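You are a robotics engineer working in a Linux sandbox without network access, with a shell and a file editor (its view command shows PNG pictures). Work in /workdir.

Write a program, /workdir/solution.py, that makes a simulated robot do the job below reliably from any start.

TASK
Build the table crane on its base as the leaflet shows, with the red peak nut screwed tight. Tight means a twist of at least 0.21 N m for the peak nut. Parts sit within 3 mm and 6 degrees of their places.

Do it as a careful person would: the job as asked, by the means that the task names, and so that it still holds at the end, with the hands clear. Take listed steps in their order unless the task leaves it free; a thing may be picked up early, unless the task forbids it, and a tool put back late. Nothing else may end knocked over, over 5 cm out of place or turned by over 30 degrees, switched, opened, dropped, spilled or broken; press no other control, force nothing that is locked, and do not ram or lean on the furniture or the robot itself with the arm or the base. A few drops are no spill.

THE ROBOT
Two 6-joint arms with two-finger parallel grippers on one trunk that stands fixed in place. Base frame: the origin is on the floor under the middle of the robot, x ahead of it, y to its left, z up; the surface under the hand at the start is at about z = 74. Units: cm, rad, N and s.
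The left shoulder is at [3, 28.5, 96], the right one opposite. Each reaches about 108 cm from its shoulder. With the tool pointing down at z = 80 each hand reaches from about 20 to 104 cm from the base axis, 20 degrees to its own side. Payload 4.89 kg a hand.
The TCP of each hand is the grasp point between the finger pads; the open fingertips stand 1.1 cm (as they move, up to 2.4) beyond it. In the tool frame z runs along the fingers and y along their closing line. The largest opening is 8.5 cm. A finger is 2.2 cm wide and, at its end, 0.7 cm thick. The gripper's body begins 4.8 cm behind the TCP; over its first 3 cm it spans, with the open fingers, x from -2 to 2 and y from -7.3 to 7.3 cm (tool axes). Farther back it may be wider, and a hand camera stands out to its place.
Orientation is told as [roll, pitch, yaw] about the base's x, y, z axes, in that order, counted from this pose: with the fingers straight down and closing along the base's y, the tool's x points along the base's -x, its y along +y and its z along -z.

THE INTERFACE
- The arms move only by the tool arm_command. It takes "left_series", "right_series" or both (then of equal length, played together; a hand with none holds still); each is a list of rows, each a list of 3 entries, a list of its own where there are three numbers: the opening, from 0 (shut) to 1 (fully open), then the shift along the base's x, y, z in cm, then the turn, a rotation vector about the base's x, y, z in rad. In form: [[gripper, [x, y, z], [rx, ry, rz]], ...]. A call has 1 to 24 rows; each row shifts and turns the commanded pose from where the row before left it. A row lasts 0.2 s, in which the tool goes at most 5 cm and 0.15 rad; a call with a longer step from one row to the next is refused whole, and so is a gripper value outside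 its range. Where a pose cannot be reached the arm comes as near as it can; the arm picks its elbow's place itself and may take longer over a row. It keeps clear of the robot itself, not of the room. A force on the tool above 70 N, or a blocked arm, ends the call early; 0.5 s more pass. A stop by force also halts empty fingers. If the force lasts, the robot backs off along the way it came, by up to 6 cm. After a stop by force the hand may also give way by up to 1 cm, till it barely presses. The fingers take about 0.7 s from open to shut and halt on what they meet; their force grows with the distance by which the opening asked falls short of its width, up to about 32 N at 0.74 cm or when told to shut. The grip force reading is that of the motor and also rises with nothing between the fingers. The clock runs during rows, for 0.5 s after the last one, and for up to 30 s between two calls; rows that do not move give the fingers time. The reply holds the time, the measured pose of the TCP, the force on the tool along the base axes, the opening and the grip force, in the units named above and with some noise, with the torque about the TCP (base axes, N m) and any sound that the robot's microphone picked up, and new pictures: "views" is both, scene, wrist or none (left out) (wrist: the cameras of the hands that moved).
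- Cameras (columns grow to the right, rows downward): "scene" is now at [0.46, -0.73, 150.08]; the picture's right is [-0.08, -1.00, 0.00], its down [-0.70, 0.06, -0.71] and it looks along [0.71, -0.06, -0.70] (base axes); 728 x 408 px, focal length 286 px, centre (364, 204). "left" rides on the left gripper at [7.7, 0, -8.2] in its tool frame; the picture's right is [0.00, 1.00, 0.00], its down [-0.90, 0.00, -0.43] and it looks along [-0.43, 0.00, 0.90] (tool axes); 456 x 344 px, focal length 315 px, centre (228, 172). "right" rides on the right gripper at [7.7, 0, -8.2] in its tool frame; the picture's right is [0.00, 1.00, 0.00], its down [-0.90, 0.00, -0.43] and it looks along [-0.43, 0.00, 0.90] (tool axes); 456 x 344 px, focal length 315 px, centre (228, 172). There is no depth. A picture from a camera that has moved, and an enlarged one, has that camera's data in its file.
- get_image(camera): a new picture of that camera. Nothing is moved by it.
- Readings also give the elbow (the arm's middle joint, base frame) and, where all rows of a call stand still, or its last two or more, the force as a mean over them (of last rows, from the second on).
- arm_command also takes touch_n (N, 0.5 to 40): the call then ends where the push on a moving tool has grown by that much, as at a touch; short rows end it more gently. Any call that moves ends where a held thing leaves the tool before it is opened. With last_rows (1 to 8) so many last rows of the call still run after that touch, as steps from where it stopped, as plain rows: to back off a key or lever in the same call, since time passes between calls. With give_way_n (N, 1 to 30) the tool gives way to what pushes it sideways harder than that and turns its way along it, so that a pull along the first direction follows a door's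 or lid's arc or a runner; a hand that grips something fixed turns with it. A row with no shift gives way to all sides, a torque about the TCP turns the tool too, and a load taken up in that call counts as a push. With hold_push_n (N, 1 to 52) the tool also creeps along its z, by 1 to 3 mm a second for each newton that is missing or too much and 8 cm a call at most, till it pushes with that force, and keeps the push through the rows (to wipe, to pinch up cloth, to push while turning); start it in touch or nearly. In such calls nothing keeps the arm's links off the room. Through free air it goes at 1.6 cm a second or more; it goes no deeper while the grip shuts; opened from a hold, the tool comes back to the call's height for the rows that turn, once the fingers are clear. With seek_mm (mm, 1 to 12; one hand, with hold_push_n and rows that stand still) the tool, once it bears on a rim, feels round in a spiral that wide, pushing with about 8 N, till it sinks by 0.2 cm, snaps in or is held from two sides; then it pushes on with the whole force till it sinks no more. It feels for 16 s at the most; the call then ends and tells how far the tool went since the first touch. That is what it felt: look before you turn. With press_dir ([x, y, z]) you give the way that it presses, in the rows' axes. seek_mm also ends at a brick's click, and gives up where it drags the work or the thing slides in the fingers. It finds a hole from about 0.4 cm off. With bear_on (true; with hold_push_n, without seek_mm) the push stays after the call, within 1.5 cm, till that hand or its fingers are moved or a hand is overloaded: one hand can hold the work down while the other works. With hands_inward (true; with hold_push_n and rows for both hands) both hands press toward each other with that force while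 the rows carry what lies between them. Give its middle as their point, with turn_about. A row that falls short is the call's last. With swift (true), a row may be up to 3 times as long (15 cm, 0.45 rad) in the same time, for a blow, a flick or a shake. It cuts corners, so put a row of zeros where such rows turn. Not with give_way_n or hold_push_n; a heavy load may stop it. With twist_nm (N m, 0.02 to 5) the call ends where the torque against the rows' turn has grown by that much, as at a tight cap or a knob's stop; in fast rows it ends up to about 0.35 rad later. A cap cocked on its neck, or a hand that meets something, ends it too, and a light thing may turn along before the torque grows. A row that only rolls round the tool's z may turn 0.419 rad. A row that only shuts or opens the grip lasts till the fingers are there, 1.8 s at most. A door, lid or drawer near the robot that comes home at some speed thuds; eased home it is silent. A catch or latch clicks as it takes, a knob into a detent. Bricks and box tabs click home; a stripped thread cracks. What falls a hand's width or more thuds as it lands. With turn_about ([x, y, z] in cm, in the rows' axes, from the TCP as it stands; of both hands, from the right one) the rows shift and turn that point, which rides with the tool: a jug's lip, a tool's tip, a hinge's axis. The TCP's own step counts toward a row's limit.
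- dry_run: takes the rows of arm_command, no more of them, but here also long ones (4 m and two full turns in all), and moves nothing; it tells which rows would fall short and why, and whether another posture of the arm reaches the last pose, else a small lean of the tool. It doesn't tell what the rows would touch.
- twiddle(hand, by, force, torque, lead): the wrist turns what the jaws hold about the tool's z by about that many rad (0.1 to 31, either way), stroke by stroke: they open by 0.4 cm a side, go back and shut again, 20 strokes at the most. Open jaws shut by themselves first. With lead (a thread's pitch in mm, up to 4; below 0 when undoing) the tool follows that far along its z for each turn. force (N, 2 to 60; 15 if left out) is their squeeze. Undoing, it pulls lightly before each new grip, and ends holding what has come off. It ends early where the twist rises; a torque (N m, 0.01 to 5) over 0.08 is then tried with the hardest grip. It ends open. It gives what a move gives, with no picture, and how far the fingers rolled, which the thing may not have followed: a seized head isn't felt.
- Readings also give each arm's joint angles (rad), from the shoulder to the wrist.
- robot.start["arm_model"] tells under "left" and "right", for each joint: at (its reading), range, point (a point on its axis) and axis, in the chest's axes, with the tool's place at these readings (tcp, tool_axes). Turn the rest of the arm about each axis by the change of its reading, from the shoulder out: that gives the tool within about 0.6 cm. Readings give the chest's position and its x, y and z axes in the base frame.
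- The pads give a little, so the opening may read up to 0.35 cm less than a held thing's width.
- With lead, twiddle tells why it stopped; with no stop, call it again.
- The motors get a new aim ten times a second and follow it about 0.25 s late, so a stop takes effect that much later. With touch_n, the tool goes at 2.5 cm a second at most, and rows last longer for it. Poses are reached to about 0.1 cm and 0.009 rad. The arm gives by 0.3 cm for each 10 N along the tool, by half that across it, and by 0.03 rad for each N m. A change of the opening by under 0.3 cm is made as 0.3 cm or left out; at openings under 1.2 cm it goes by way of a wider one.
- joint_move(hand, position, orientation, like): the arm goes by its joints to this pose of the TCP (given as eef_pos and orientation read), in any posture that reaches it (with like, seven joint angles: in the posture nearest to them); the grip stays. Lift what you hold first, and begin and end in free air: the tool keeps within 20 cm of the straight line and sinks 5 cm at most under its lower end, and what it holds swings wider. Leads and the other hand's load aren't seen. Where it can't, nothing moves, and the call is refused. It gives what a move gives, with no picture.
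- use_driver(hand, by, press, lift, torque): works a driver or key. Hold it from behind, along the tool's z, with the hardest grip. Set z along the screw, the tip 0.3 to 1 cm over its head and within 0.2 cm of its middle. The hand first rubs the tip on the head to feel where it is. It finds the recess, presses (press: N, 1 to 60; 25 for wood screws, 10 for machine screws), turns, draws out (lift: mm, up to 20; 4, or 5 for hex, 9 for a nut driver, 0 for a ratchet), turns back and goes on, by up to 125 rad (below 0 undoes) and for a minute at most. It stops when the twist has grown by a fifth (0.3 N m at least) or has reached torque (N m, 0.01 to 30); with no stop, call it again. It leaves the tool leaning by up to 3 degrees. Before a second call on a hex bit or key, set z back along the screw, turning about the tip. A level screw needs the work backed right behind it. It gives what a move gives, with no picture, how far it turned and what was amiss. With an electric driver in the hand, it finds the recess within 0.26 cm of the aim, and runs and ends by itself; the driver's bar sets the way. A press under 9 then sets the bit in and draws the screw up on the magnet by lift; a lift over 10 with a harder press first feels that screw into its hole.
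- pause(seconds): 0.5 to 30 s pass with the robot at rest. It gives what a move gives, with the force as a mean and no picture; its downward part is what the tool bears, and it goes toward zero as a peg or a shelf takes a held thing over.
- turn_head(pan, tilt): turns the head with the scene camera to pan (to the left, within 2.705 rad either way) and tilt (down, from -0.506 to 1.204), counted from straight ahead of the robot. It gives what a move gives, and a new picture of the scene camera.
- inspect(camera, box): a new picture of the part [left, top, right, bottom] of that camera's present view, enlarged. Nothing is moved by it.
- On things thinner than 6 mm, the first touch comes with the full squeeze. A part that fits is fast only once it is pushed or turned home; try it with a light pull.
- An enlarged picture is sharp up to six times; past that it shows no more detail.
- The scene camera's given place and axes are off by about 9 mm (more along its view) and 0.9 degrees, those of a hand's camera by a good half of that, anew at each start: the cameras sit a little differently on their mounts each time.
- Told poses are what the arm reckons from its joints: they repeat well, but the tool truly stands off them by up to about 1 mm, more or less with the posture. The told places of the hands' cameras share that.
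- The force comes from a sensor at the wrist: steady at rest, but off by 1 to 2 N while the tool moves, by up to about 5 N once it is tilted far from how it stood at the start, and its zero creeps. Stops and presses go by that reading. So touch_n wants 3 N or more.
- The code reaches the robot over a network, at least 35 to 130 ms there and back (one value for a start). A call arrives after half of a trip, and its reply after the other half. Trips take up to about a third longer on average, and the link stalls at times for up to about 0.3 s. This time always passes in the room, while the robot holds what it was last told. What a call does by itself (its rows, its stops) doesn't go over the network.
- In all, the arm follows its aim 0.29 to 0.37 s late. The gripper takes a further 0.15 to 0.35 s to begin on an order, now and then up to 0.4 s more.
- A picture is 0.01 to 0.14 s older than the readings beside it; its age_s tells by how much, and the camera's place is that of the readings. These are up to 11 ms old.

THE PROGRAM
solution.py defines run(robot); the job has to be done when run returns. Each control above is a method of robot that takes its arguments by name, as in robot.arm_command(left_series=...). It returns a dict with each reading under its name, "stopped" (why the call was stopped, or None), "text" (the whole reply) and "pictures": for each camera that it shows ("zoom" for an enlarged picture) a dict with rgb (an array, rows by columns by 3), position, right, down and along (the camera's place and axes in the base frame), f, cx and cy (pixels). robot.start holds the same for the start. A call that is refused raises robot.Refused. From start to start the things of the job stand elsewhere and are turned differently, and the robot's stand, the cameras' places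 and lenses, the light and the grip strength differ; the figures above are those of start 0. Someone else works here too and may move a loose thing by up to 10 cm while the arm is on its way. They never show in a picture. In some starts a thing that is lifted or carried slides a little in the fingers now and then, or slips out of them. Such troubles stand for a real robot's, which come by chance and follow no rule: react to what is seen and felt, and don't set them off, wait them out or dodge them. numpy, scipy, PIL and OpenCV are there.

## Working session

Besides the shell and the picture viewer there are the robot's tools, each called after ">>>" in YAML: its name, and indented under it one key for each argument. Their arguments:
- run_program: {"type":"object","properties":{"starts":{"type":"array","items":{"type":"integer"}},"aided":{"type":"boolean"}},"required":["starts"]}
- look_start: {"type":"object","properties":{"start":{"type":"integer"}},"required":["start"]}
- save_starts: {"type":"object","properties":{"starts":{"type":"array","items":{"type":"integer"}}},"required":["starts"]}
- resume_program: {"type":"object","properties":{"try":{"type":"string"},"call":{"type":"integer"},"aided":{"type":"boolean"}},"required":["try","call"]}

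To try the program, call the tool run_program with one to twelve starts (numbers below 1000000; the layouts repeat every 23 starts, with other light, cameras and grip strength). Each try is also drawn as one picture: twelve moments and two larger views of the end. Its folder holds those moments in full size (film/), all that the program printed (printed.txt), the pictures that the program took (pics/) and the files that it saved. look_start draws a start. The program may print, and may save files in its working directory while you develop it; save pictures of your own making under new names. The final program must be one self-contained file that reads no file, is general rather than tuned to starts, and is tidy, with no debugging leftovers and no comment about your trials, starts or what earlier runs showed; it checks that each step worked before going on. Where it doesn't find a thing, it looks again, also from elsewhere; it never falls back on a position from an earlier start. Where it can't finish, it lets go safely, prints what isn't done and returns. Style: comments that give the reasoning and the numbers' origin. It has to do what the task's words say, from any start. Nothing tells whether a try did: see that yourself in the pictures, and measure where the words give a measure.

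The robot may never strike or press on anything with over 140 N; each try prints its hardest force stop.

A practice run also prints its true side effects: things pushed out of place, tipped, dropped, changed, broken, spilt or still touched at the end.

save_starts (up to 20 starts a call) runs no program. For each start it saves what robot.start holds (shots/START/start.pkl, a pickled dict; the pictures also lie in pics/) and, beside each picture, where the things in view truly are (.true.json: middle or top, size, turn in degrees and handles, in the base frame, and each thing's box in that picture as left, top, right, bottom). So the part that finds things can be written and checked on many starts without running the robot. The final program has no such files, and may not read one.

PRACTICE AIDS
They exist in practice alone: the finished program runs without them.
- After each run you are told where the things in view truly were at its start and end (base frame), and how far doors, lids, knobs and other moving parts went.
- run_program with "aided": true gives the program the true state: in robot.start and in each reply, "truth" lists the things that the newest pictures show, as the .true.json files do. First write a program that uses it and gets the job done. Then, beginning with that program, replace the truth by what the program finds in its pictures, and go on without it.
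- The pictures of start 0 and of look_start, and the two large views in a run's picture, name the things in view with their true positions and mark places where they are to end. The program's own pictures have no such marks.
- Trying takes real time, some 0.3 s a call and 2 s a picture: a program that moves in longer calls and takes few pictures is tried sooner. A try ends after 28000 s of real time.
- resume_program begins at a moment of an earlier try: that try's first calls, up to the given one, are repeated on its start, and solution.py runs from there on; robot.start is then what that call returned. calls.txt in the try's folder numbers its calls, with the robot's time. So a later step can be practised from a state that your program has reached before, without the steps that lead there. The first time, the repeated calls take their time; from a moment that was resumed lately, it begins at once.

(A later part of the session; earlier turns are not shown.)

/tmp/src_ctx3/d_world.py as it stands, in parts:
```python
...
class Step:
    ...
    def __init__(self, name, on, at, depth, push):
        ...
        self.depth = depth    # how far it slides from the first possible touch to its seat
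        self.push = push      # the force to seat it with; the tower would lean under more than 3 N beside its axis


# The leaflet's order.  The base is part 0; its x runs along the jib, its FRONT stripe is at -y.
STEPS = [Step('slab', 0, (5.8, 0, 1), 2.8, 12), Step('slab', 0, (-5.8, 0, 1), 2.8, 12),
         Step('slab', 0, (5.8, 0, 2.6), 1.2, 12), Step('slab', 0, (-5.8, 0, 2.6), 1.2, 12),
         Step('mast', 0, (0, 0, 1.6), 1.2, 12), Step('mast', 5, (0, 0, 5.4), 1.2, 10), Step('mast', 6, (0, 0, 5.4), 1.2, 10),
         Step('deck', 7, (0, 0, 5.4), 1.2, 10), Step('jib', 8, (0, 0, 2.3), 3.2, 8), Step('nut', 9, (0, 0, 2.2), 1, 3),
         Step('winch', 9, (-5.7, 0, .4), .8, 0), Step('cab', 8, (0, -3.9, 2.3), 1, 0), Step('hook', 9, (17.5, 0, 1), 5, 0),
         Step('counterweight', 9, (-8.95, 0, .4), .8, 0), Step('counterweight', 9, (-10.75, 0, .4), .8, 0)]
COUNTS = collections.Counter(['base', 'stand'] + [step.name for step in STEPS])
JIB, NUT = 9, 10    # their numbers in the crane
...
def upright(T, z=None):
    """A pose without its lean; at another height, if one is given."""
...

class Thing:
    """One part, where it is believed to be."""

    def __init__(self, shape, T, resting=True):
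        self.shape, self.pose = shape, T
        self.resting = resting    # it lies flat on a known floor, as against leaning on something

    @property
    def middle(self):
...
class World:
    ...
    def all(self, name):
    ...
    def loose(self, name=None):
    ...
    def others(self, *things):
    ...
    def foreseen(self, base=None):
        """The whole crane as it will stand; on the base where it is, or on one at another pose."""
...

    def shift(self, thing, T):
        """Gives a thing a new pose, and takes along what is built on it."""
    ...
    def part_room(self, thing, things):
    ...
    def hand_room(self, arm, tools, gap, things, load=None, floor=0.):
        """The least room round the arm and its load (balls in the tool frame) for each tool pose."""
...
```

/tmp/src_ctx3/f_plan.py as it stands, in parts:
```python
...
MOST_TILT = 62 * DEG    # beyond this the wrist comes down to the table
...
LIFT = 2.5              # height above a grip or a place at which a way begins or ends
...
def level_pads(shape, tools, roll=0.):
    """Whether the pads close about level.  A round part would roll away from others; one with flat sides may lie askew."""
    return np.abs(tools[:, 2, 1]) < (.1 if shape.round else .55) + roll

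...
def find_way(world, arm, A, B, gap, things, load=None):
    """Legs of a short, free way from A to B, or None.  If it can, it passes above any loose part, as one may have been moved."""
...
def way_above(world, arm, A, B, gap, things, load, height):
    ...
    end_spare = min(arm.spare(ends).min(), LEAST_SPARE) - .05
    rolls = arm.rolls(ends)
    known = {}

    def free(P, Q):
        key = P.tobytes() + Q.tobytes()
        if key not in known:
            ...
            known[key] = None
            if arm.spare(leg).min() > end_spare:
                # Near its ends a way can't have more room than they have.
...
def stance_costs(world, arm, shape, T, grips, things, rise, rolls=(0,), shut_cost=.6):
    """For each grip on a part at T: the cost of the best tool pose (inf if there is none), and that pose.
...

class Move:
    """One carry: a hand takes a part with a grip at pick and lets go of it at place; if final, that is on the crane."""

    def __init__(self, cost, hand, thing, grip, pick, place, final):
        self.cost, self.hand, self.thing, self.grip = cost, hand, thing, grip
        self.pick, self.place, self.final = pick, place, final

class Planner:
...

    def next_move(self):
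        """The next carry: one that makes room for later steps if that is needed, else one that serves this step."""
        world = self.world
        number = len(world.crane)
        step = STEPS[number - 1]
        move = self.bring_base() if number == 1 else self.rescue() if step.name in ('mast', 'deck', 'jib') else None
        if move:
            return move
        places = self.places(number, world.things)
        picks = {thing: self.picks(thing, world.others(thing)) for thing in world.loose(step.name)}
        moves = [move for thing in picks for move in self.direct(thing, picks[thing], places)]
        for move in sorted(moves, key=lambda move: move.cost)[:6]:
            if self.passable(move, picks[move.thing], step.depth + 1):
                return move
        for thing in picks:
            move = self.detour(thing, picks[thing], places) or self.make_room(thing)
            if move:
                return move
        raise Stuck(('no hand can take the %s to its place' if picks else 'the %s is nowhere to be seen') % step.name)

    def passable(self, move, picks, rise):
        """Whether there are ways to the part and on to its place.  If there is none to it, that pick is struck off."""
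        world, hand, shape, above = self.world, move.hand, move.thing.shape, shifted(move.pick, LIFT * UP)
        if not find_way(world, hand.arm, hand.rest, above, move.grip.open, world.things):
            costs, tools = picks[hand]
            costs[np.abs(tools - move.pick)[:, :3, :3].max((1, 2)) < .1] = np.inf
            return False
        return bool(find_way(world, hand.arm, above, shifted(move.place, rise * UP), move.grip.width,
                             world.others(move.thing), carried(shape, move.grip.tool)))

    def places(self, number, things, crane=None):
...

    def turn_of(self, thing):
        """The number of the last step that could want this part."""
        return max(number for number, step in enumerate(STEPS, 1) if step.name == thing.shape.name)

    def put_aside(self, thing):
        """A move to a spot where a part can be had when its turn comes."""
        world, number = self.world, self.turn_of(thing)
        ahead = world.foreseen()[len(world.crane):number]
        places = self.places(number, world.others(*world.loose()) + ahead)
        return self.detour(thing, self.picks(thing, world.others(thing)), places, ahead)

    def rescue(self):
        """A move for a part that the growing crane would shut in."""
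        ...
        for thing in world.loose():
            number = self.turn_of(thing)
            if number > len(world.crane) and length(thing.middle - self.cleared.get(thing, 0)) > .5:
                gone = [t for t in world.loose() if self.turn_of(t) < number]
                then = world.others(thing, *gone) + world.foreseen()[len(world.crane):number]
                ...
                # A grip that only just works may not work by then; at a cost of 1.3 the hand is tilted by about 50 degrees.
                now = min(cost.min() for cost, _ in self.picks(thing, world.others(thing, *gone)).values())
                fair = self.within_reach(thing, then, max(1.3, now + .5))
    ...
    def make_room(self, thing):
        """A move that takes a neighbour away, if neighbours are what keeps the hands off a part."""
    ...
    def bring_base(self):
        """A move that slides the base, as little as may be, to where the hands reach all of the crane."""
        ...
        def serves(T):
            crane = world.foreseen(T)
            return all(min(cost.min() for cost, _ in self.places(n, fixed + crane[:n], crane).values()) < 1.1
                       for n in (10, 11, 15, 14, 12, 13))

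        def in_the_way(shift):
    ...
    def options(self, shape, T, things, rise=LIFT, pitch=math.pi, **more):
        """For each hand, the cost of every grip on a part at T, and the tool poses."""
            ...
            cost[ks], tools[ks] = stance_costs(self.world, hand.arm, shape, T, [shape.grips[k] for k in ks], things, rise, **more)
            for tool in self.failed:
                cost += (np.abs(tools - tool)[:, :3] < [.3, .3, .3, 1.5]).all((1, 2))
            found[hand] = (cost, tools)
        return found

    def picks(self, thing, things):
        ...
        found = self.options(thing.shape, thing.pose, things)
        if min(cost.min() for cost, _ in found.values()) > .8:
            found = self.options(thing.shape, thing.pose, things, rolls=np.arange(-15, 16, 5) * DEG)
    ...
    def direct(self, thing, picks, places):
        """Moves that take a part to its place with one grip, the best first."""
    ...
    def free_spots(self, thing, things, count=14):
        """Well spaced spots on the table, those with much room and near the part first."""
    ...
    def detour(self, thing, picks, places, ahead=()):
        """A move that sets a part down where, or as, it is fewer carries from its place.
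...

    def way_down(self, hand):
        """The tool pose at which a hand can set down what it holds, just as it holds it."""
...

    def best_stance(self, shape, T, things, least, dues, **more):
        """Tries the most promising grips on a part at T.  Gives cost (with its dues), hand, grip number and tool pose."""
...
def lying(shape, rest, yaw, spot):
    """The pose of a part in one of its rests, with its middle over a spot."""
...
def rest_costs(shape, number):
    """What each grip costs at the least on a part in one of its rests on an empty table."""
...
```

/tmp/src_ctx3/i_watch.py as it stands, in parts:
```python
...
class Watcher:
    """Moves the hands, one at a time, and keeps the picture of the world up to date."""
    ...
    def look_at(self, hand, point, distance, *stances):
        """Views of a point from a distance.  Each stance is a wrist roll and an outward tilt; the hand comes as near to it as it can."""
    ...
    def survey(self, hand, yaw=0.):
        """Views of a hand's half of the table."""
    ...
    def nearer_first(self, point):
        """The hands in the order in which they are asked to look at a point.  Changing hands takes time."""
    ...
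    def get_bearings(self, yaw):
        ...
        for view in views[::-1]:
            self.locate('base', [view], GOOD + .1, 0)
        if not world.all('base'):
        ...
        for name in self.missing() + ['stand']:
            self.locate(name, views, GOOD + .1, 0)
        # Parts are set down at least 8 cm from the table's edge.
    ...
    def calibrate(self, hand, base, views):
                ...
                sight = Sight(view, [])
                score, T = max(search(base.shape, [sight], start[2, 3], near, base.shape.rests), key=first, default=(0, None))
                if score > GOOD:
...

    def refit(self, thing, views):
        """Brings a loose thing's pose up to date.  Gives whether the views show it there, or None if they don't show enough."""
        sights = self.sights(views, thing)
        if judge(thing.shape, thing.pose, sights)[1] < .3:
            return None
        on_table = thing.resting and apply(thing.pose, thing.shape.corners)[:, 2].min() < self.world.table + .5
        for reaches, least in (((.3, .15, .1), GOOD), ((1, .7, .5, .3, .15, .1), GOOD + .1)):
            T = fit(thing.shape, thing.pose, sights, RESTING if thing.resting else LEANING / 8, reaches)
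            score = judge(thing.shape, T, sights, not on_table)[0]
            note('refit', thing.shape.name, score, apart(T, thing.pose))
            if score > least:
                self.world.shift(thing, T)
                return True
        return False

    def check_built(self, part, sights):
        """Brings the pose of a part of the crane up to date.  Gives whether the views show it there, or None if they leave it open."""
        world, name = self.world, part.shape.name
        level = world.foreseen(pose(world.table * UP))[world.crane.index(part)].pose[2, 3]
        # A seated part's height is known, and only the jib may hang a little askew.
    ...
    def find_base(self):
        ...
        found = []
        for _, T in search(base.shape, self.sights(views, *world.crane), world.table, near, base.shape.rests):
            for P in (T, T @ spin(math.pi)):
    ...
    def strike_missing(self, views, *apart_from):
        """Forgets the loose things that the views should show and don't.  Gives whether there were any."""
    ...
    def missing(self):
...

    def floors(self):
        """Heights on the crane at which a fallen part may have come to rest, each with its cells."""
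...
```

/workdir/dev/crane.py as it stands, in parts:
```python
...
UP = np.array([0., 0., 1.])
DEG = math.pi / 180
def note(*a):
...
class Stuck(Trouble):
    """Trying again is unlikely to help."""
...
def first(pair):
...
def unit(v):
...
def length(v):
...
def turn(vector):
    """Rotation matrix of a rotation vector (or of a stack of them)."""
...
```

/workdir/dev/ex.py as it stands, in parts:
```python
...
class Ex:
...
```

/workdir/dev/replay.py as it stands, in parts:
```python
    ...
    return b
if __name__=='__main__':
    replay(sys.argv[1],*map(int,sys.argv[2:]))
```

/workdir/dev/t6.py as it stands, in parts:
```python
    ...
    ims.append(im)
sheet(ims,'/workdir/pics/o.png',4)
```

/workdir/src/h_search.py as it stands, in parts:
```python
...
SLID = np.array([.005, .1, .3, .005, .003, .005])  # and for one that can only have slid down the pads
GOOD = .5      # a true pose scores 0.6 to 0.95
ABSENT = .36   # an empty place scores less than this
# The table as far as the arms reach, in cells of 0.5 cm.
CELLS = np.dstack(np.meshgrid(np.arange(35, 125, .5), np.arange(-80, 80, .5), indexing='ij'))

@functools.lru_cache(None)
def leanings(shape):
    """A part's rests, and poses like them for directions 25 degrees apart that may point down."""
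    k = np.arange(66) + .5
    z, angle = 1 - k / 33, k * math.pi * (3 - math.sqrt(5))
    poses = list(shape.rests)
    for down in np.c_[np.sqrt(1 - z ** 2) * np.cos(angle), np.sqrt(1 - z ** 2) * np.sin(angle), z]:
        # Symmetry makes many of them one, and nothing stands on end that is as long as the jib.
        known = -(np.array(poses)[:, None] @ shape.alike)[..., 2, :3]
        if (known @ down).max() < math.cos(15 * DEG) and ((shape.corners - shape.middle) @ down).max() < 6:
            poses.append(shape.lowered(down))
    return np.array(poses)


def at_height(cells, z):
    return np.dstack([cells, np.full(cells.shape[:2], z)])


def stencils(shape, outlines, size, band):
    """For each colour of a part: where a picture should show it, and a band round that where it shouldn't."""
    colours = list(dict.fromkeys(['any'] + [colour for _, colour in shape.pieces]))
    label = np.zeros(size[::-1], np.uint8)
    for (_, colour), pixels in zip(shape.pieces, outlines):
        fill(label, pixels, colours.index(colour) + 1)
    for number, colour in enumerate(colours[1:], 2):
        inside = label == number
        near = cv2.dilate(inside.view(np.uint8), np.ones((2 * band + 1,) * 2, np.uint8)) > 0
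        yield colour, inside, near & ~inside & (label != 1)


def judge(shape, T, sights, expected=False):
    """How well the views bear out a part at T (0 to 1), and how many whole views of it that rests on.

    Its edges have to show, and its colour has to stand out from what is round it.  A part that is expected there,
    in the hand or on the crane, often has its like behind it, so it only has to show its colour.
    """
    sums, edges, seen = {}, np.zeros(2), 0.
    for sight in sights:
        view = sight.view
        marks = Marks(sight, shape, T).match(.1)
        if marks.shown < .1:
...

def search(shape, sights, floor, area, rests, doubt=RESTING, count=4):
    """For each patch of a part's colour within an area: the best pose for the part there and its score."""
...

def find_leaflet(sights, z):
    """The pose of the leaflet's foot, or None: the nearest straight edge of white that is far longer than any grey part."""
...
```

```bash
cd /workdir && ./x.sh <<'EOF'
from ed import *
# ---- world
sub('d_world.py',
("""        self.push = push      # the force to seat it with; the tower would lean under more than 3 N beside its axis


# The leaflet's order.  The base is part 0; its x runs along the jib, its FRONT stripe is at -y.
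""","""        self.push = push      # the force to seat it with; none beside the tower's axis, where 1 N would tip the tower


# The leaflet's order.  The base is part 0; its x runs along the jib, its FRONT stripe is at -y.
# Winch, cab and hook share one picture.  The hook comes last of them, as it needs the others' weight to balance it.
"""),
('''class Thing:
    """One part, where it is believed to be."""

    def __init__(self, shape, T, resting=True):
        self.shape, self.pose = shape, T
        self.resting = resting    # it lies flat on a known floor, as against leaning on something
''','''def last_turn(shape):
    """The number of the last step that could want a part of this kind."""
    return max(number for number, step in enumerate(STEPS, 1) if step.name == shape.name)


class Thing:
    """One part, where it is believed to be."""

    def __init__(self, shape, T, resting=True):
        self.shape, self.pose = shape, T
        self.resting = resting    # it lies flat on the table or in its place, as against leaning on something
        self.vague = False        # its pose is a guess, or a proper grip on it keeps failing

    @property
    def bottom(self):
        return apply(self.pose, self.shape.corners)[:, 2].min()
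'''),
('''    def shift(self, thing, T):''','''    def lay(self, shape, T):
        """A loose part at T.  If that is about one of its rests on the table, it is set right on the table."""
        thing = Thing(shape, T)
        # A round part's rests are listed 15 degrees apart round its axis.
        flat = (shape.downs @ -T[2, :3]).max() > math.cos((9 if shape.round else 4) * DEG)
        thing.resting = flat and abs(thing.bottom - self.table) < .35
        if thing.resting and lean(shape.likest(T, np.eye(4))) < 4 * DEG:
            thing.pose = upright(shape.likest(T, np.eye(4)))
        thing.pose = shifted(thing.pose, thing.resting * (self.table - thing.bottom) * UP)
        return thing

    def awkward(self):
        """The loose parts that lean or lie on something, or are where the crane is to stand; the topmost first."""
        crane = self.foreseen()
        things = [t for t in self.loose() if t.vague or not t.resting or self.part_room(t, crane[:last_turn(t.shape) + 1]) < .3]
        return sorted(things, key=lambda t: -t.bottom - .5 * t.middle[2])

    def shift(self, thing, T):'''))
# ---- planner
sub('f_plan.py',
("(.1 if shape.round else .55) + roll","(.14 if shape.round else .72) + roll"),
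("""    rolls = arm.rolls(ends)
    known = {}
""","""    rolls = arm.rolls(ends)
    # If it can be helped, a part isn't carried over the table's front edge, where it would be lost if it slipped.
    least_x = min(*ends[:, 0, 3], *world.spots[:, 0]) - 2 if height and load is not None else 0
    known = {}
"""),
("if arm.spare(leg).min() > end_spare:","if arm.spare(leg).min() > end_spare and leg[:, 0, 3].min() > least_x:"),
('''    """One carry: a hand takes a part with a grip at pick and lets go of it at place; if final, that is on the crane."""
''','''    """One carry: a hand takes a part with a grip at pick and lets go of it at place; if final, that is on the crane.

    A move without a place is a rough pinch, after which the part is set down as well as may be.
    """
'''))
between('f_plan.py','    def next_move(self):','    def passable(','''    def next_move(self):
        """The next carry: one that tidies up or makes room for later steps if that is needed, else one that serves this step."""
        world, number, step = self.world, len(self.world.crane), self.world.step
        for thing in world.awkward():
            move = None if thing.vague else self.put_aside(thing)
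            move = move or self.pinch(thing) or self.make_room(thing)
            if move:
                return move
        move = self.bring_base() if number == 1 else self.rescue() if step.name in ('mast', 'deck', 'jib') else None
        if move:
            return move
        places = self.places(number, world.things)
        picks = {thing: self.picks(thing, world.others(thing)) for thing in world.loose(step.name)}
        moves = [move for thing in picks for move in self.direct(thing, picks[thing], places)]
        for move in sorted(moves, key=lambda move: move.cost)[:6]:
            if self.passable(move, picks[move.thing], step.depth + 1):
                return move
        # Either the place is hemmed in, or the parts lie badly.
        if cheapest(places) > cheapest(self.places(number, world.others(*world.loose()))) + 1:
            thing = min(world.loose(), key=lambda t: length(t.middle - world.place[:3, 3]) - t.shape.radius)
            move = self.put_aside(thing) or self.pinch(thing)
            if move:
                return move
        for thing in picks:
            move = self.detour(thing, picks[thing], places) or self.make_room(thing) or self.pinch(thing)
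            if move:
                return move
        raise Stuck(('no hand can take the %s to its place' if picks else 'the %s is nowhere to be seen') % step.name)

''')
sub('f_plan.py',
('''    def turn_of(self, thing):
        """The number of the last step that could want this part."""
        return max(number for number, step in enumerate(STEPS, 1) if step.name == thing.shape.name)

''',''),
("""        world, number = self.world, self.turn_of(thing)
        ahead = world.foreseen()[len(world.crane):number]
        places = self.places(number, world.others(*world.loose()) + ahead)
        return self.detour(thing, self.picks(thing, world.others(thing)), places, ahead)
""","""        world, number = self.world, max(last_turn(thing.shape), 1)
        ahead = world.foreseen()[len(world.crane):number]
        places = self.places(number, world.others(*world.loose(), *world.crane[number:]) + ahead)
        return self.detour(thing, self.picks(thing, world.others(thing)), places, ahead)
""".replace("max(last_turn(thing.shape), 1)","last_turn(thing.shape)").replace(", *world.crane[number:]","")),
("            number = self.turn_of(thing)\n","            number = last_turn(thing.shape)\n"),
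("if self.turn_of(t) < number]","if last_turn(t.shape) < number]"),
("now = min(cost.min() for cost, _ in self.picks(thing, world.others(thing, *gone)).values())","now = cheapest(self.picks(thing, world.others(thing, *gone)))"),
("""            return all(min(cost.min() for cost, _ in self.places(n, fixed + crane[:n], crane).values()) < 1.1
                       for n in (10, 11, 15, 14, 12, 13))
""","""            return all(cheapest(self.places(n, fixed + crane[:n], crane)) < 1.1 for n in (10, 13, 15, 14, 11, 12))
"""),
("if min(cost.min() for cost, _ in found.values()) > .8:","if cheapest(found) > .8:"),
('''class Move:
''','''def cheapest(options):
    return min(cost.min() for cost, _ in options.values())


class Move:
'''))
between('f_plan.py','    def way_down(self, hand):','    def best_stance(','''    def pinch(self, thing):
        """A move that takes a part anyhow, when none of its own grips leads anywhere."""
        world, grips = self.world, list_pinches(thing)
        for k in range(0, min(len(grips), 1500), 150):
            moves = []
            for hand in self.hands:
                costs, tools = stance_costs(world, hand.arm, thing.shape, thing.pose, grips[k:k + 150], world.things, LIFT)
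                moves += [Move(cost + grip.cost, hand, thing, grip, tool, None, False)
                          for cost, grip, tool in zip(costs + self.penalties(tools), grips[k:], tools) if np.isfinite(cost)]
            for move in sorted(moves, key=lambda move: move.cost)[:12]:
                # Should the part slip out, the pads mustn't shut on something else.
                arm, gaps = move.hand.arm, np.arange(0, move.grip.width, 1.5)
                if (all(world.hand_room(arm, move.pick[None], gap, world.others(thing))[0] > -.3 for gap in gaps)
                        and find_way(world, arm, move.hand.rest, shifted(move.pick, LIFT * UP), move.grip.open, world.things)):
                    return move
        return None

    def way_down(self, hand):
        """The tool pose at which a hand sets down what it holds: in a rest, or as near to one as the hand can turn it."""
        world, thing, things = self.world, hand.holds, self.world.others(hand.holds)
        shape, gap = thing.shape, hand.width + 2 * SLACK
        costs, downs = release_costs(shape, hand.grip[:3, :3])
        # Where the fingers stand out beyond the part, it has to fall the last bit.
        balls = np.vstack([pad_balls(gap), gripper_balls(gap) + [0, 0, 0, .25]])
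        falls = (apply(hand.grip, balls[:, :3]) @ downs.T + balls[:, 3:]).max(0) + .25 - (shape.corners @ downs.T).max(0)
        falls, spots = np.maximum(falls, 0), self.free_spots(thing, things, 8)
        for k, spot in itertools.product(np.argsort(costs + 1.5 * falls)[:12], spots):
            poses = lying(shape, shape.lowered(downs[k]), np.arange(0, 360, 30) * DEG, spot + falls[k] * UP)
            tools = poses[[world.part_room(Thing(shape, T), things) > 2 for T in poses]] @ hand.grip
            tools = tools[hand.arm.spare(shifted(tools, 2 * LIFT * UP)) > 2] if len(tools) else tools
            for tool in sorted(tools, key=lambda T: apart(T, hand.tool)[1]):
                if (world.hand_room(hand.arm, shifted(tool, np.outer([0, LIFT, 9], UP)), gap, things).min() > .15
                        and find_way(world, hand.arm, shifted(hand.tool, LIFT * UP), shifted(tool, LIFT * UP), hand.gap, things, hand.load)):
                    return tool
        raise Stuck('there is no place to set the %s down' % shape.name)

    def penalties(self, tools):
        """Tool poses at which something went wrong before are tried again only if nothing else is nearly as good."""
        return sum((np.abs(tools - tool)[:, :3] < [.3, .3, .3, 1.5]).all((1, 2)) for tool in self.failed)

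''')
sub('f_plan.py',
("""            for tool in self.failed:
                cost += (np.abs(tools - tool)[:, :3] < [.3, .3, .3, 1.5]).all((1, 2))
            found[hand] = (cost, tools)
""","""            found[hand] = (cost + self.penalties(tools), tools)
"""))
s=open('/workdir/src/f_plan.py').read().rstrip('\n')+'''


@functools.lru_cache(None)
def handy_downs(shape):
    """The directions that point down in those rests from which a part's own grips lead back to its usual one."""
    grips = np.isfinite([rest_costs(shape, k) for k in range(len(shape.rests))])
    return shape.downs[np.linalg.matrix_power(grips @ grips.T, 4)[0]].reshape(-1, 3)


def release_costs(shape, axes):
    """Costs of letting go of a part with one or another direction of it pointing down, and these directions.

    axes: the tool's, in the part's frame.  The part should be near a handy rest, and should lie low so that it can't fall far.
    """
    t, a = grid(np.arange(0, 61, 10) * DEG, np.arange(0, 360, 15) * DEG)[23:].T
    downs = np.vstack([handy_downs(shape), np.c_[np.sin(t) * np.cos(a), np.sin(t) * np.sin(a), np.cos(t)] @ axes.T])
    tilt, askew = (np.arccos(np.clip(x, -1, 1)) for x in (downs @ axes[:, 2], (downs @ handy_downs(shape).T).max(1)))
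    height = ((shape.corners - shape.middle) @ downs.T).max(0)
    return np.where(tilt < MOST_TILT, 2 * askew + .3 * height + .3 * tilt ** 2, np.inf), downs


def list_pinches(thing):
    """Grips on any two opposite patches of a part as it lies, the best first: firm, near its middle, and fit to right it."""
    shape, axes = thing.shape, thing.pose[:3, :3]
    skin, up = shape.skin[np.linalg.norm(shape.skin - shape.middle, axis=1) < 8] - shape.middle, axes[2]
    # The pads close level, or along one of the part's own axes.
    lines = np.vstack([spin(np.arange(0, 360, 20) * DEG)[:, :3, 0] @ axes, np.eye(3), -np.eye(3)])
    grips = []
    for y, pitch in itertools.product(lines[np.abs(lines @ up) < .72], np.array([0, -25, 25, -50, 50]) * DEG):
        z = turn(pitch * y) @ unit((y @ up) * y - up)
        R = np.c_[np.cross(y, z), y, z]
        points, turning = skin @ R, release_costs(shape, R)[0].min()
        for x in np.arange(-5.6, 5.7, .7):
            strip = points[np.abs(points[:, 0] - x) < 1.1]
            for tip in strip[:, 2].min() + np.array([.7, 1.3, 2.2, 3.2, 4.4]) if len(strip) else ():
                under = strip[(strip[:, 2] < tip) & (strip[:, 2] > tip - 3.75)]
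                low, high = under[:, 1].min(initial=0), under[:, 1].max(initial=0)
                one, other = under[under[:, 1] < low + .15, ::2], under[under[:, 1] > high - .15, ::2]
                if 1 < high - low < 7 and len(one) and len(other):
                    # How far the two patches face each other; the pads' friction holds an offset of a fifth of the width.
                    facing = np.minimum(one.max(0), other.max(0)) - np.maximum(one.min(0), other.min(0))
                    if facing.min() > -.2 * (high - low):
                        width = math.ceil(4 * (high - low)) / 4
                        tool = pose(shape.middle + R @ [x, (low + high) / 2, tip - fingertip(width)], R)
                        lever = length(np.vstack([one, other]).mean(0))
                        grips.append(Grip(tool, width, turning + .2 * lever - .7 * np.minimum(facing, 1).sum()))
    return sorted(grips, key=lambda grip: grip.cost)


'''
open('/workdir/src/f_plan.py','w').write(s)
# ---- search
between('h_search.py','def search(','def find_leaflet','''def merit(shape, T, sights):
    """The score of a pose; less where under half of the part is in view."""
    score, seen = judge(shape, T, sights)
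    return score * min(seen / .5, 1)


def search(shape, sights, floor, area):
    """For each patch of a part's colour within an area: the score and best pose for the part lying there as it usually does."""
    for spot in itertools.islice(patches(shape, sights, floor, area), 10):
        chosen = best_sights(sights, np.r_[spot, floor + 1.2])
        poses = [fit(shape, T, chosen, RESTING) for T in rough_poses(shape, chosen, spot, floor, shape.rests[:1], 4)] if chosen else []
        if poses:
            yield max(((merit(shape, T, chosen), T) for T in poses), key=first)


def search_tumbled(shape, sights, spot, floor, unlikely):
    """The score and best pose for a part that may lie any way at a spot.  unlikely(T) is taken off each pose's score."""
    chosen = best_sights(sights, np.r_[spot, floor + 1.2], 4)
    if not chosen:
        return 0, None

    def refined(T):
        T = fit(shape, T, chosen, LEANING, (.4, .25, .15, .1))
        return merit(shape, T, chosen) - unlikely(T), T

    # The rough poses may be 15 degrees off.  The outline of the colour draws them in from farther than the edges would.
    reaches = np.array([1, .7, .5, .3]) * min(.3 * shape.radius + .4, 2.5)
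    starts = [fit(shape, T, chosen, LEANING, reaches, by_colour=True) for T in rough_poses(shape, chosen, spot, floor, leanings(shape), 8)]
    score, T = max(map(refined, starts + rough_poses(shape, chosen, spot, floor, shape.rests, 3)), key=first, default=(0, None))
    if T is None:
        return 0, None
    return max([(score, T)] + [refined(T @ other) for other in shape.lookalikes[1:]], key=first)


''')
sub('i_watch.py',
("search(base.shape, [sight], start[2, 3], near, base.shape.rests)","search(base.shape, [sight], start[2, 3], near)"),
("search(base.shape, self.sights(views, *world.crane), world.table, near, base.shape.rests)","search(base.shape, self.sights(views, *world.crane), world.table, near)"),
("self.locate('base', [view], GOOD + .1, 0)","self.locate('base', [view], GOOD + .1)"),
("self.locate(name, views, GOOD + .1, 0)","self.locate(name, views, GOOD + .1)"))
between('i_watch.py','    def refit(self','    def check_built','''    def refit(self, thing, views):
        """Brings a loose thing's pose up to date.  Gives whether the views show it there, or None if they don't show enough."""
        shape, sights = thing.shape, self.sights(views, thing)
        if judge(shape, thing.pose, sights)[1] < .3:
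            return None
        doubt, found = RESTING if thing.resting else LEANING / 8, []
        # A fair score may still come from a pose that is 0.5 cm off, so short of a high one the search is widened.
        for reaches, by_colour in (((), False), ((1, .7, .5), False), ((1.5, 1, .5), True)):
            T = fit(shape, fit(shape, thing.pose, sights, doubt, reaches, by_colour=by_colour), sights, doubt, (.3, .15, .1))
            found.append((judge(shape, T, sights, not thing.resting)[0] - .03 * len(found), T))
            note('refit', shape.name, found[-1][0], apart(T, thing.pose))
            if found[-1][0] > SURE:
                break
        score, T = max(found, key=first)
        if score > GOOD + .05:
            self.world.shift(thing, T)
        return score > GOOD + .05

''')
between('i_watch.py','    def floors(self):',None,'''    def open_table(self, sights):
        """The cells of the table top that aren't behind the leaflet."""
        world = self.world
        area = table_top(sights, world.table)
        for leaflet in world.all('leaflet'):
            area &= np.abs(apply(inverse(leaflet.pose), at_height(CELLS, world.table)) - [20, 0, 0])[..., :2].max(2) > 20
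        return area

    def locate(self, name, views, least):
        """Adds the parts of a kind that the views show, with at least that score, lying as they usually do."""
        world, shape = self.world, self.world.kit[name]
        while len(world.all(name)) < COUNTS[name]:
            sights, best = self.sights(views), (least, None)
            for score, T in search(shape, sights, world.table, self.open_table(sights)):
                if world.part_room(Thing(shape, T), world.things) > -.45:
                    best = max(best, (score, T), key=first)
                if best[0] > max(least, SURE):
                    break
            if best[1] is None:
                break
            # The table's height isn't known until the base has been measured.
            world.things.append(world.lay(shape, best[1]) if world.crane else Thing(shape, best[1]))
            note('found', name, best[0], world.things[-1].middle, lean(best[1]) / DEG, world.things[-1].resting)

    def floors(self):
        """Heights on the crane at which a fallen part may have come to rest, each with its cells."""
        for part in self.world.crane[1:JIB + 1]:
            covered = any(length((other.middle - part.middle)[:2]) < 1 and other.shape is part.shape and other.middle[2] > part.middle[2]
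                          for other in self.world.crane)
            if not covered:
                top = max(part.shape.prisms, key=lambda prism: prism[3] * prism[4])
                yield part.pose[2, 3] + top[2] + top[5], np.linalg.norm(CELLS[..., None, :] - part.balls[0][0, ::3, :2], axis=3).min(2) < 2

    def unlikely(self, shape, T):
        """What speaks against a loose part at T: it reaches into something, or nothing holds it up."""
        world, thing = self.world, self.world.lay(shape, T)
        # Holes and sockets aren't modelled, so a part in or over its place may seem to reach into the crane.
        at_place = world.step and world.step.name == shape.name and length((T - world.place)[:2, 3]) < 1.5
        room = world.part_room(thing, world.things)
        sunk = max(world.table - thing.bottom - .25, -room - .35 - at_place, 0)
        return min(.4 * sunk, .4) + (0 if thing.resting else .02 + min(.2 * max(room - .5, 0), .2))

    def guesses(self, shape, views, point):
        """Scores and poses for a missing part at the patches of its colour, those near a point first."""
        world, sights = self.world, self.sights(views)
        unlikely = functools.partial(self.unlikely, shape)
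        spots = [(spot, floor) for floor, cells in [(world.table, self.open_table(sights))] + list(self.floors())
                 for spot in itertools.islice(patches(shape, sights, floor, cells), 4)]
        for spot, floor in sorted(spots, key=lambda pair: length(pair[0] - point[:2]))[:5]:
            yield search_tumbled(shape, sights, spot, floor, unlikely)
        # It may also have fallen into its place, or part of the way.
        if world.step and world.step.name == shape.name and length(point[:2] - world.place[:2, 3]) < 8:
            for height in np.arange(0, world.step.depth, .7):
                T = fit(shape, shifted(world.place, height * UP), sights, LEANING / 3)
                score, seen = judge(shape, T, sights, True)
                yield score * min(seen, 1) - .1 * (shape.name == 'slab'), T

    def track_down(self, shape, views, point, doubts):
        """Looks for a part that may lie any way.  Unless the views leave no doubt, the hand goes for a closer look.

        doubts: the scores and things for which even that wasn't clear.  Gives whether the part was found.
        """
        world, best = self.world, (ABSENT, None)
        for score, T in self.guesses(shape, views, point):
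            if score > best[0] and all(length(t.middle - Thing(shape, T).middle) > 2 for _, t in doubts if t.shape is shape):
                best = (score, T)
            if best[0] > SURE:
                break
        score, T = best
        if T is None:
            return False
        thing = world.lay(shape, T)
        note('guess', shape.name, score, thing.middle, lean(T) / DEG, thing.resting)
        if score < SURE or not thing.resting:
            world.things.append(thing)
            near = self.look_at(self.nearer_first(thing.middle)[0], thing.middle, 18 + shape.radius, (0, .3), (2, .2), (-2, .2))
            # What it fell on may have been pushed.
            self.strike_missing(near, thing)
            world.things.remove(thing)
            sights, unlikely = self.sights(near), functools.partial(self.unlikely, shape)
            T = fit(shape, T, sights, LEANING)
            score, T = max((judge(shape, T, sights, True)[0] - .05 - unlikely(T), T),
                           search_tumbled(shape, sights, thing.middle[:2], thing.middle[2] - 1.2, unlikely), key=first)
            thing = world.lay(shape, T)
            views += near
        note('tracked', shape.name, score, thing.middle, lean(T) / DEG, thing.resting)
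        if score > GOOD + .1:
            world.things.append(thing)
        else:
            doubts.append((score, thing))
        return score > GOOD + .1

    def look_round(self, point):
        """Looks what has changed round a point; while parts are missing, from more sides and all over the table."""
        world, views, doubts, hands = self.world, [], [], self.nearer_first(point)
        under = np.r_[point[:2], world.table + 1]

        def rounds():
            place = world.place[:3, 3] if world.step else world.crane[JIB].middle
            over_place = point[2] > place[2] > world.table + 5 and length(point - place) < 12
            yield (self.look_at(hands[0], place, 24, (.8, .2), (-.8, .2)) if over_place else []) \\
                + self.look_at(hands[0], under, 36, (0, 0), (1.6, 0))
            yield self.look_at(hands[0], under, 40, (-1.6, 0), (0, .5))
            for hand in hands:
                yield self.survey(hand)
            for hand in hands[::-1]:
                yield self.look_at(hand, world.crane[0].middle, 30, (-1.6, 0), (1.6, 0), (2.7, 0)) + self.look_at(hand, place, 24, (0, .3))

        for more in rounds():
            views += more
            self.strike_missing(views)
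            for name in self.missing():
                while name in self.missing() and self.track_down(world.kit[name], views, point, doubts):
                    pass
            if not self.missing():
                return
        for score, thing in sorted(doubts, key=first, reverse=True):
            if score > ABSENT and thing.shape.name in self.missing():
                thing.vague = True
                world.things.append(thing)


''')
sub('h_search.py',("""GOOD = .5      # a true pose scores 0.6 to 0.95
""","""GOOD = .5      # a true pose scores 0.6 to 0.95
SURE = .78     # a wrong one doesn't score as much as this
"""))
EOF
./build.sh; cat > dev/t11.py <<'EOF'
"""offline tumbled search on recorded views: t11.py RUN n1,n2,.. kind [which]"""
from vt import *
def scene(V,kind,centre):
    v=list(V.values())[-1]; old=crane.make_kit; crane.make_kit=lambda:K; w=World(v.table); crane.make_kit=old
    tr=[(truth.NAMES[t['name']],np.array(t['centre'])) for u in V.values() for t in u.truth]
    for t in v.things:
        n=t.shape.name
        if n in('leaflet','stand'): w.things.append(t); continue
        c=apply(t.pose,[truth.CEN[n]])[0]
        if any(a==n and length(c-b)<.6 for a,b in tr) and not(n==kind and length(c-centre)<2): w.things.append(t)
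    w.crane=w.all('base'); return w
def test(run,ns,kind,centre=None):
    V=load(run,ns); out=[]; ims=[]
    T0={tuple(t['centre']):t for t in list(V.values())[-1].truth if truth.NAMES[t['name']]==kind}
    for c,t in T0.items():
        c=np.array(c)
        if centre is not None and length(c[:2]-centre)>3 or centre is None and t['tilt']<3: continue
        w=scene(V,kind,c); W=Watcher(w,[None]); S=W.sights(list(V.values())); sh=K[kind]; t0=time.time()
        spots=[p for p in itertools.islice(patches(sh,S,w.table,W.open_table(S)),6)]
        if not spots: print(run,kind,c,'no patch'); continue
        sp=min(spots,key=lambda p:length(p-c[:2]))
        sc,T=search_tumbled(sh,S,sp,w.table,lambda T:W.unlikely(sh,T))
        if T is None: print(run,kind,c,'none'); continue
        print(run,kind,c,'tilt',t['tilt'],'| spots',len(spots),'d %.1f score %.2f unl %.2f err'%(length(sp-c[:2]),sc,W.unlikely(sh,T)),apply(T,[truth.CEN[kind]])[0]-c,'lean %.0f'%(lean(T)/DEG),w.lay(sh,T).resting,'%.1fs'%(time.time()-t0),flush=True)
        for s in best_sights(S,c,2):
            im=draw(canvas(s.view,3),s.view,sh,T,s,3); p=(3*s.view.project(c[None])[0][0]).astype(int); r=200 if kind!='jib' else 450
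            ims.append(cv2.resize(cv2.getRectSubPix(im,(2*r,2*r),tuple(map(float,p))),(400,400),interpolation=cv2.INTER_AREA))
    return ims
if __name__=='__main__':
    sheet(test(sys.argv[1],list(map(int,sys.argv[2].split(','))),sys.argv[3]),'/workdir/pics/o.png',4)
EOF
./x.sh <<'EOF'
from t11 import *
print({k:len(leanings(s)) for k,s in K.items()})
ims=test('014_start10',[51,53],'slab')+test('014_start1',[43,45],'slab')
for r in('014_start19','014_start18','014_start0','014_start2'):
    L=[x for x in rec.load(r) if x[0]!='note']; print(r,[(n,len(x[2]['truth'])) for n,x in enumerate(L) if x[0]=='get_image' and x[3] in('look_at','survey') and n>235][:24])
sheet(ims,'/workdir/pics/o.png',4)
EOF
```

```text
{'leaflet': 2, 'base': 12, 'mast': 24, 'jib': 19, 'deck': 66, 'stand': 23, 'slab': 22, 'cab': 36, 'winch': 36, 'nut': 11, 'hook': 11, 'counterweight': 22}
014_start10 slab [77.8  6.9 75.6] tilt 31 | spots 2 d 0.8 score 0.65 unl 0.02 err [-0.04  -0.076  0.284] lean 149 False 1.4s
014_start1 slab [ 77.2 -15.1  75.8] tilt 12 | spots 3 d 1.0 score 0.80 unl 0.02 err [ 0.037  0.055 -0.143] lean 12 False 1.6s
014_start19 [(243, 16), (245, 16), (262, 15), (264, 15), (266, 15), (268, 16), (271, 15), (273, 15), (275, 15), (277, 15), (279, 15), (281, 15), (297, 16), (299, 16), (301, 15), (303, 16), (306, 15), (308, 15), (310, 15), (312, 15), (314, 15), (316, 15)]
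014_start18 [(243, 16), (245, 16), (274, 16), (276, 16), (278, 16), (280, 16), (282, 16), (284, 16), (287, 16), (289, 16), (291, 16), (293, 16), (295, 16), (297, 16), (300, 16), (302, 16), (304, 16), (306, 16), (308, 16), (311, 16), (313, 16), (315, 16), (318, 16), (321, 16)]
014_start0 [(244, 16), (246, 16), (265, 16), (267, 16), (269, 16), (271, 16), (274, 16), (276, 16), (278, 16), (280, 16), (282, 16), (284, 16), (287, 16), (289, 16), (291, 16), (293, 16), (295, 16), (298, 16), (300, 16), (303, 16), (306, 16), (309, 16), (311, 16), (314, 16)]
014_start2 [(238, 15), (240, 16), (242, 16), (244, 15), (247, 16), (249, 16), (251, 15), (253, 16), (255, 15), (257, 15), (259, 15), (261, 16), (263, 15), (265, 15)]
```

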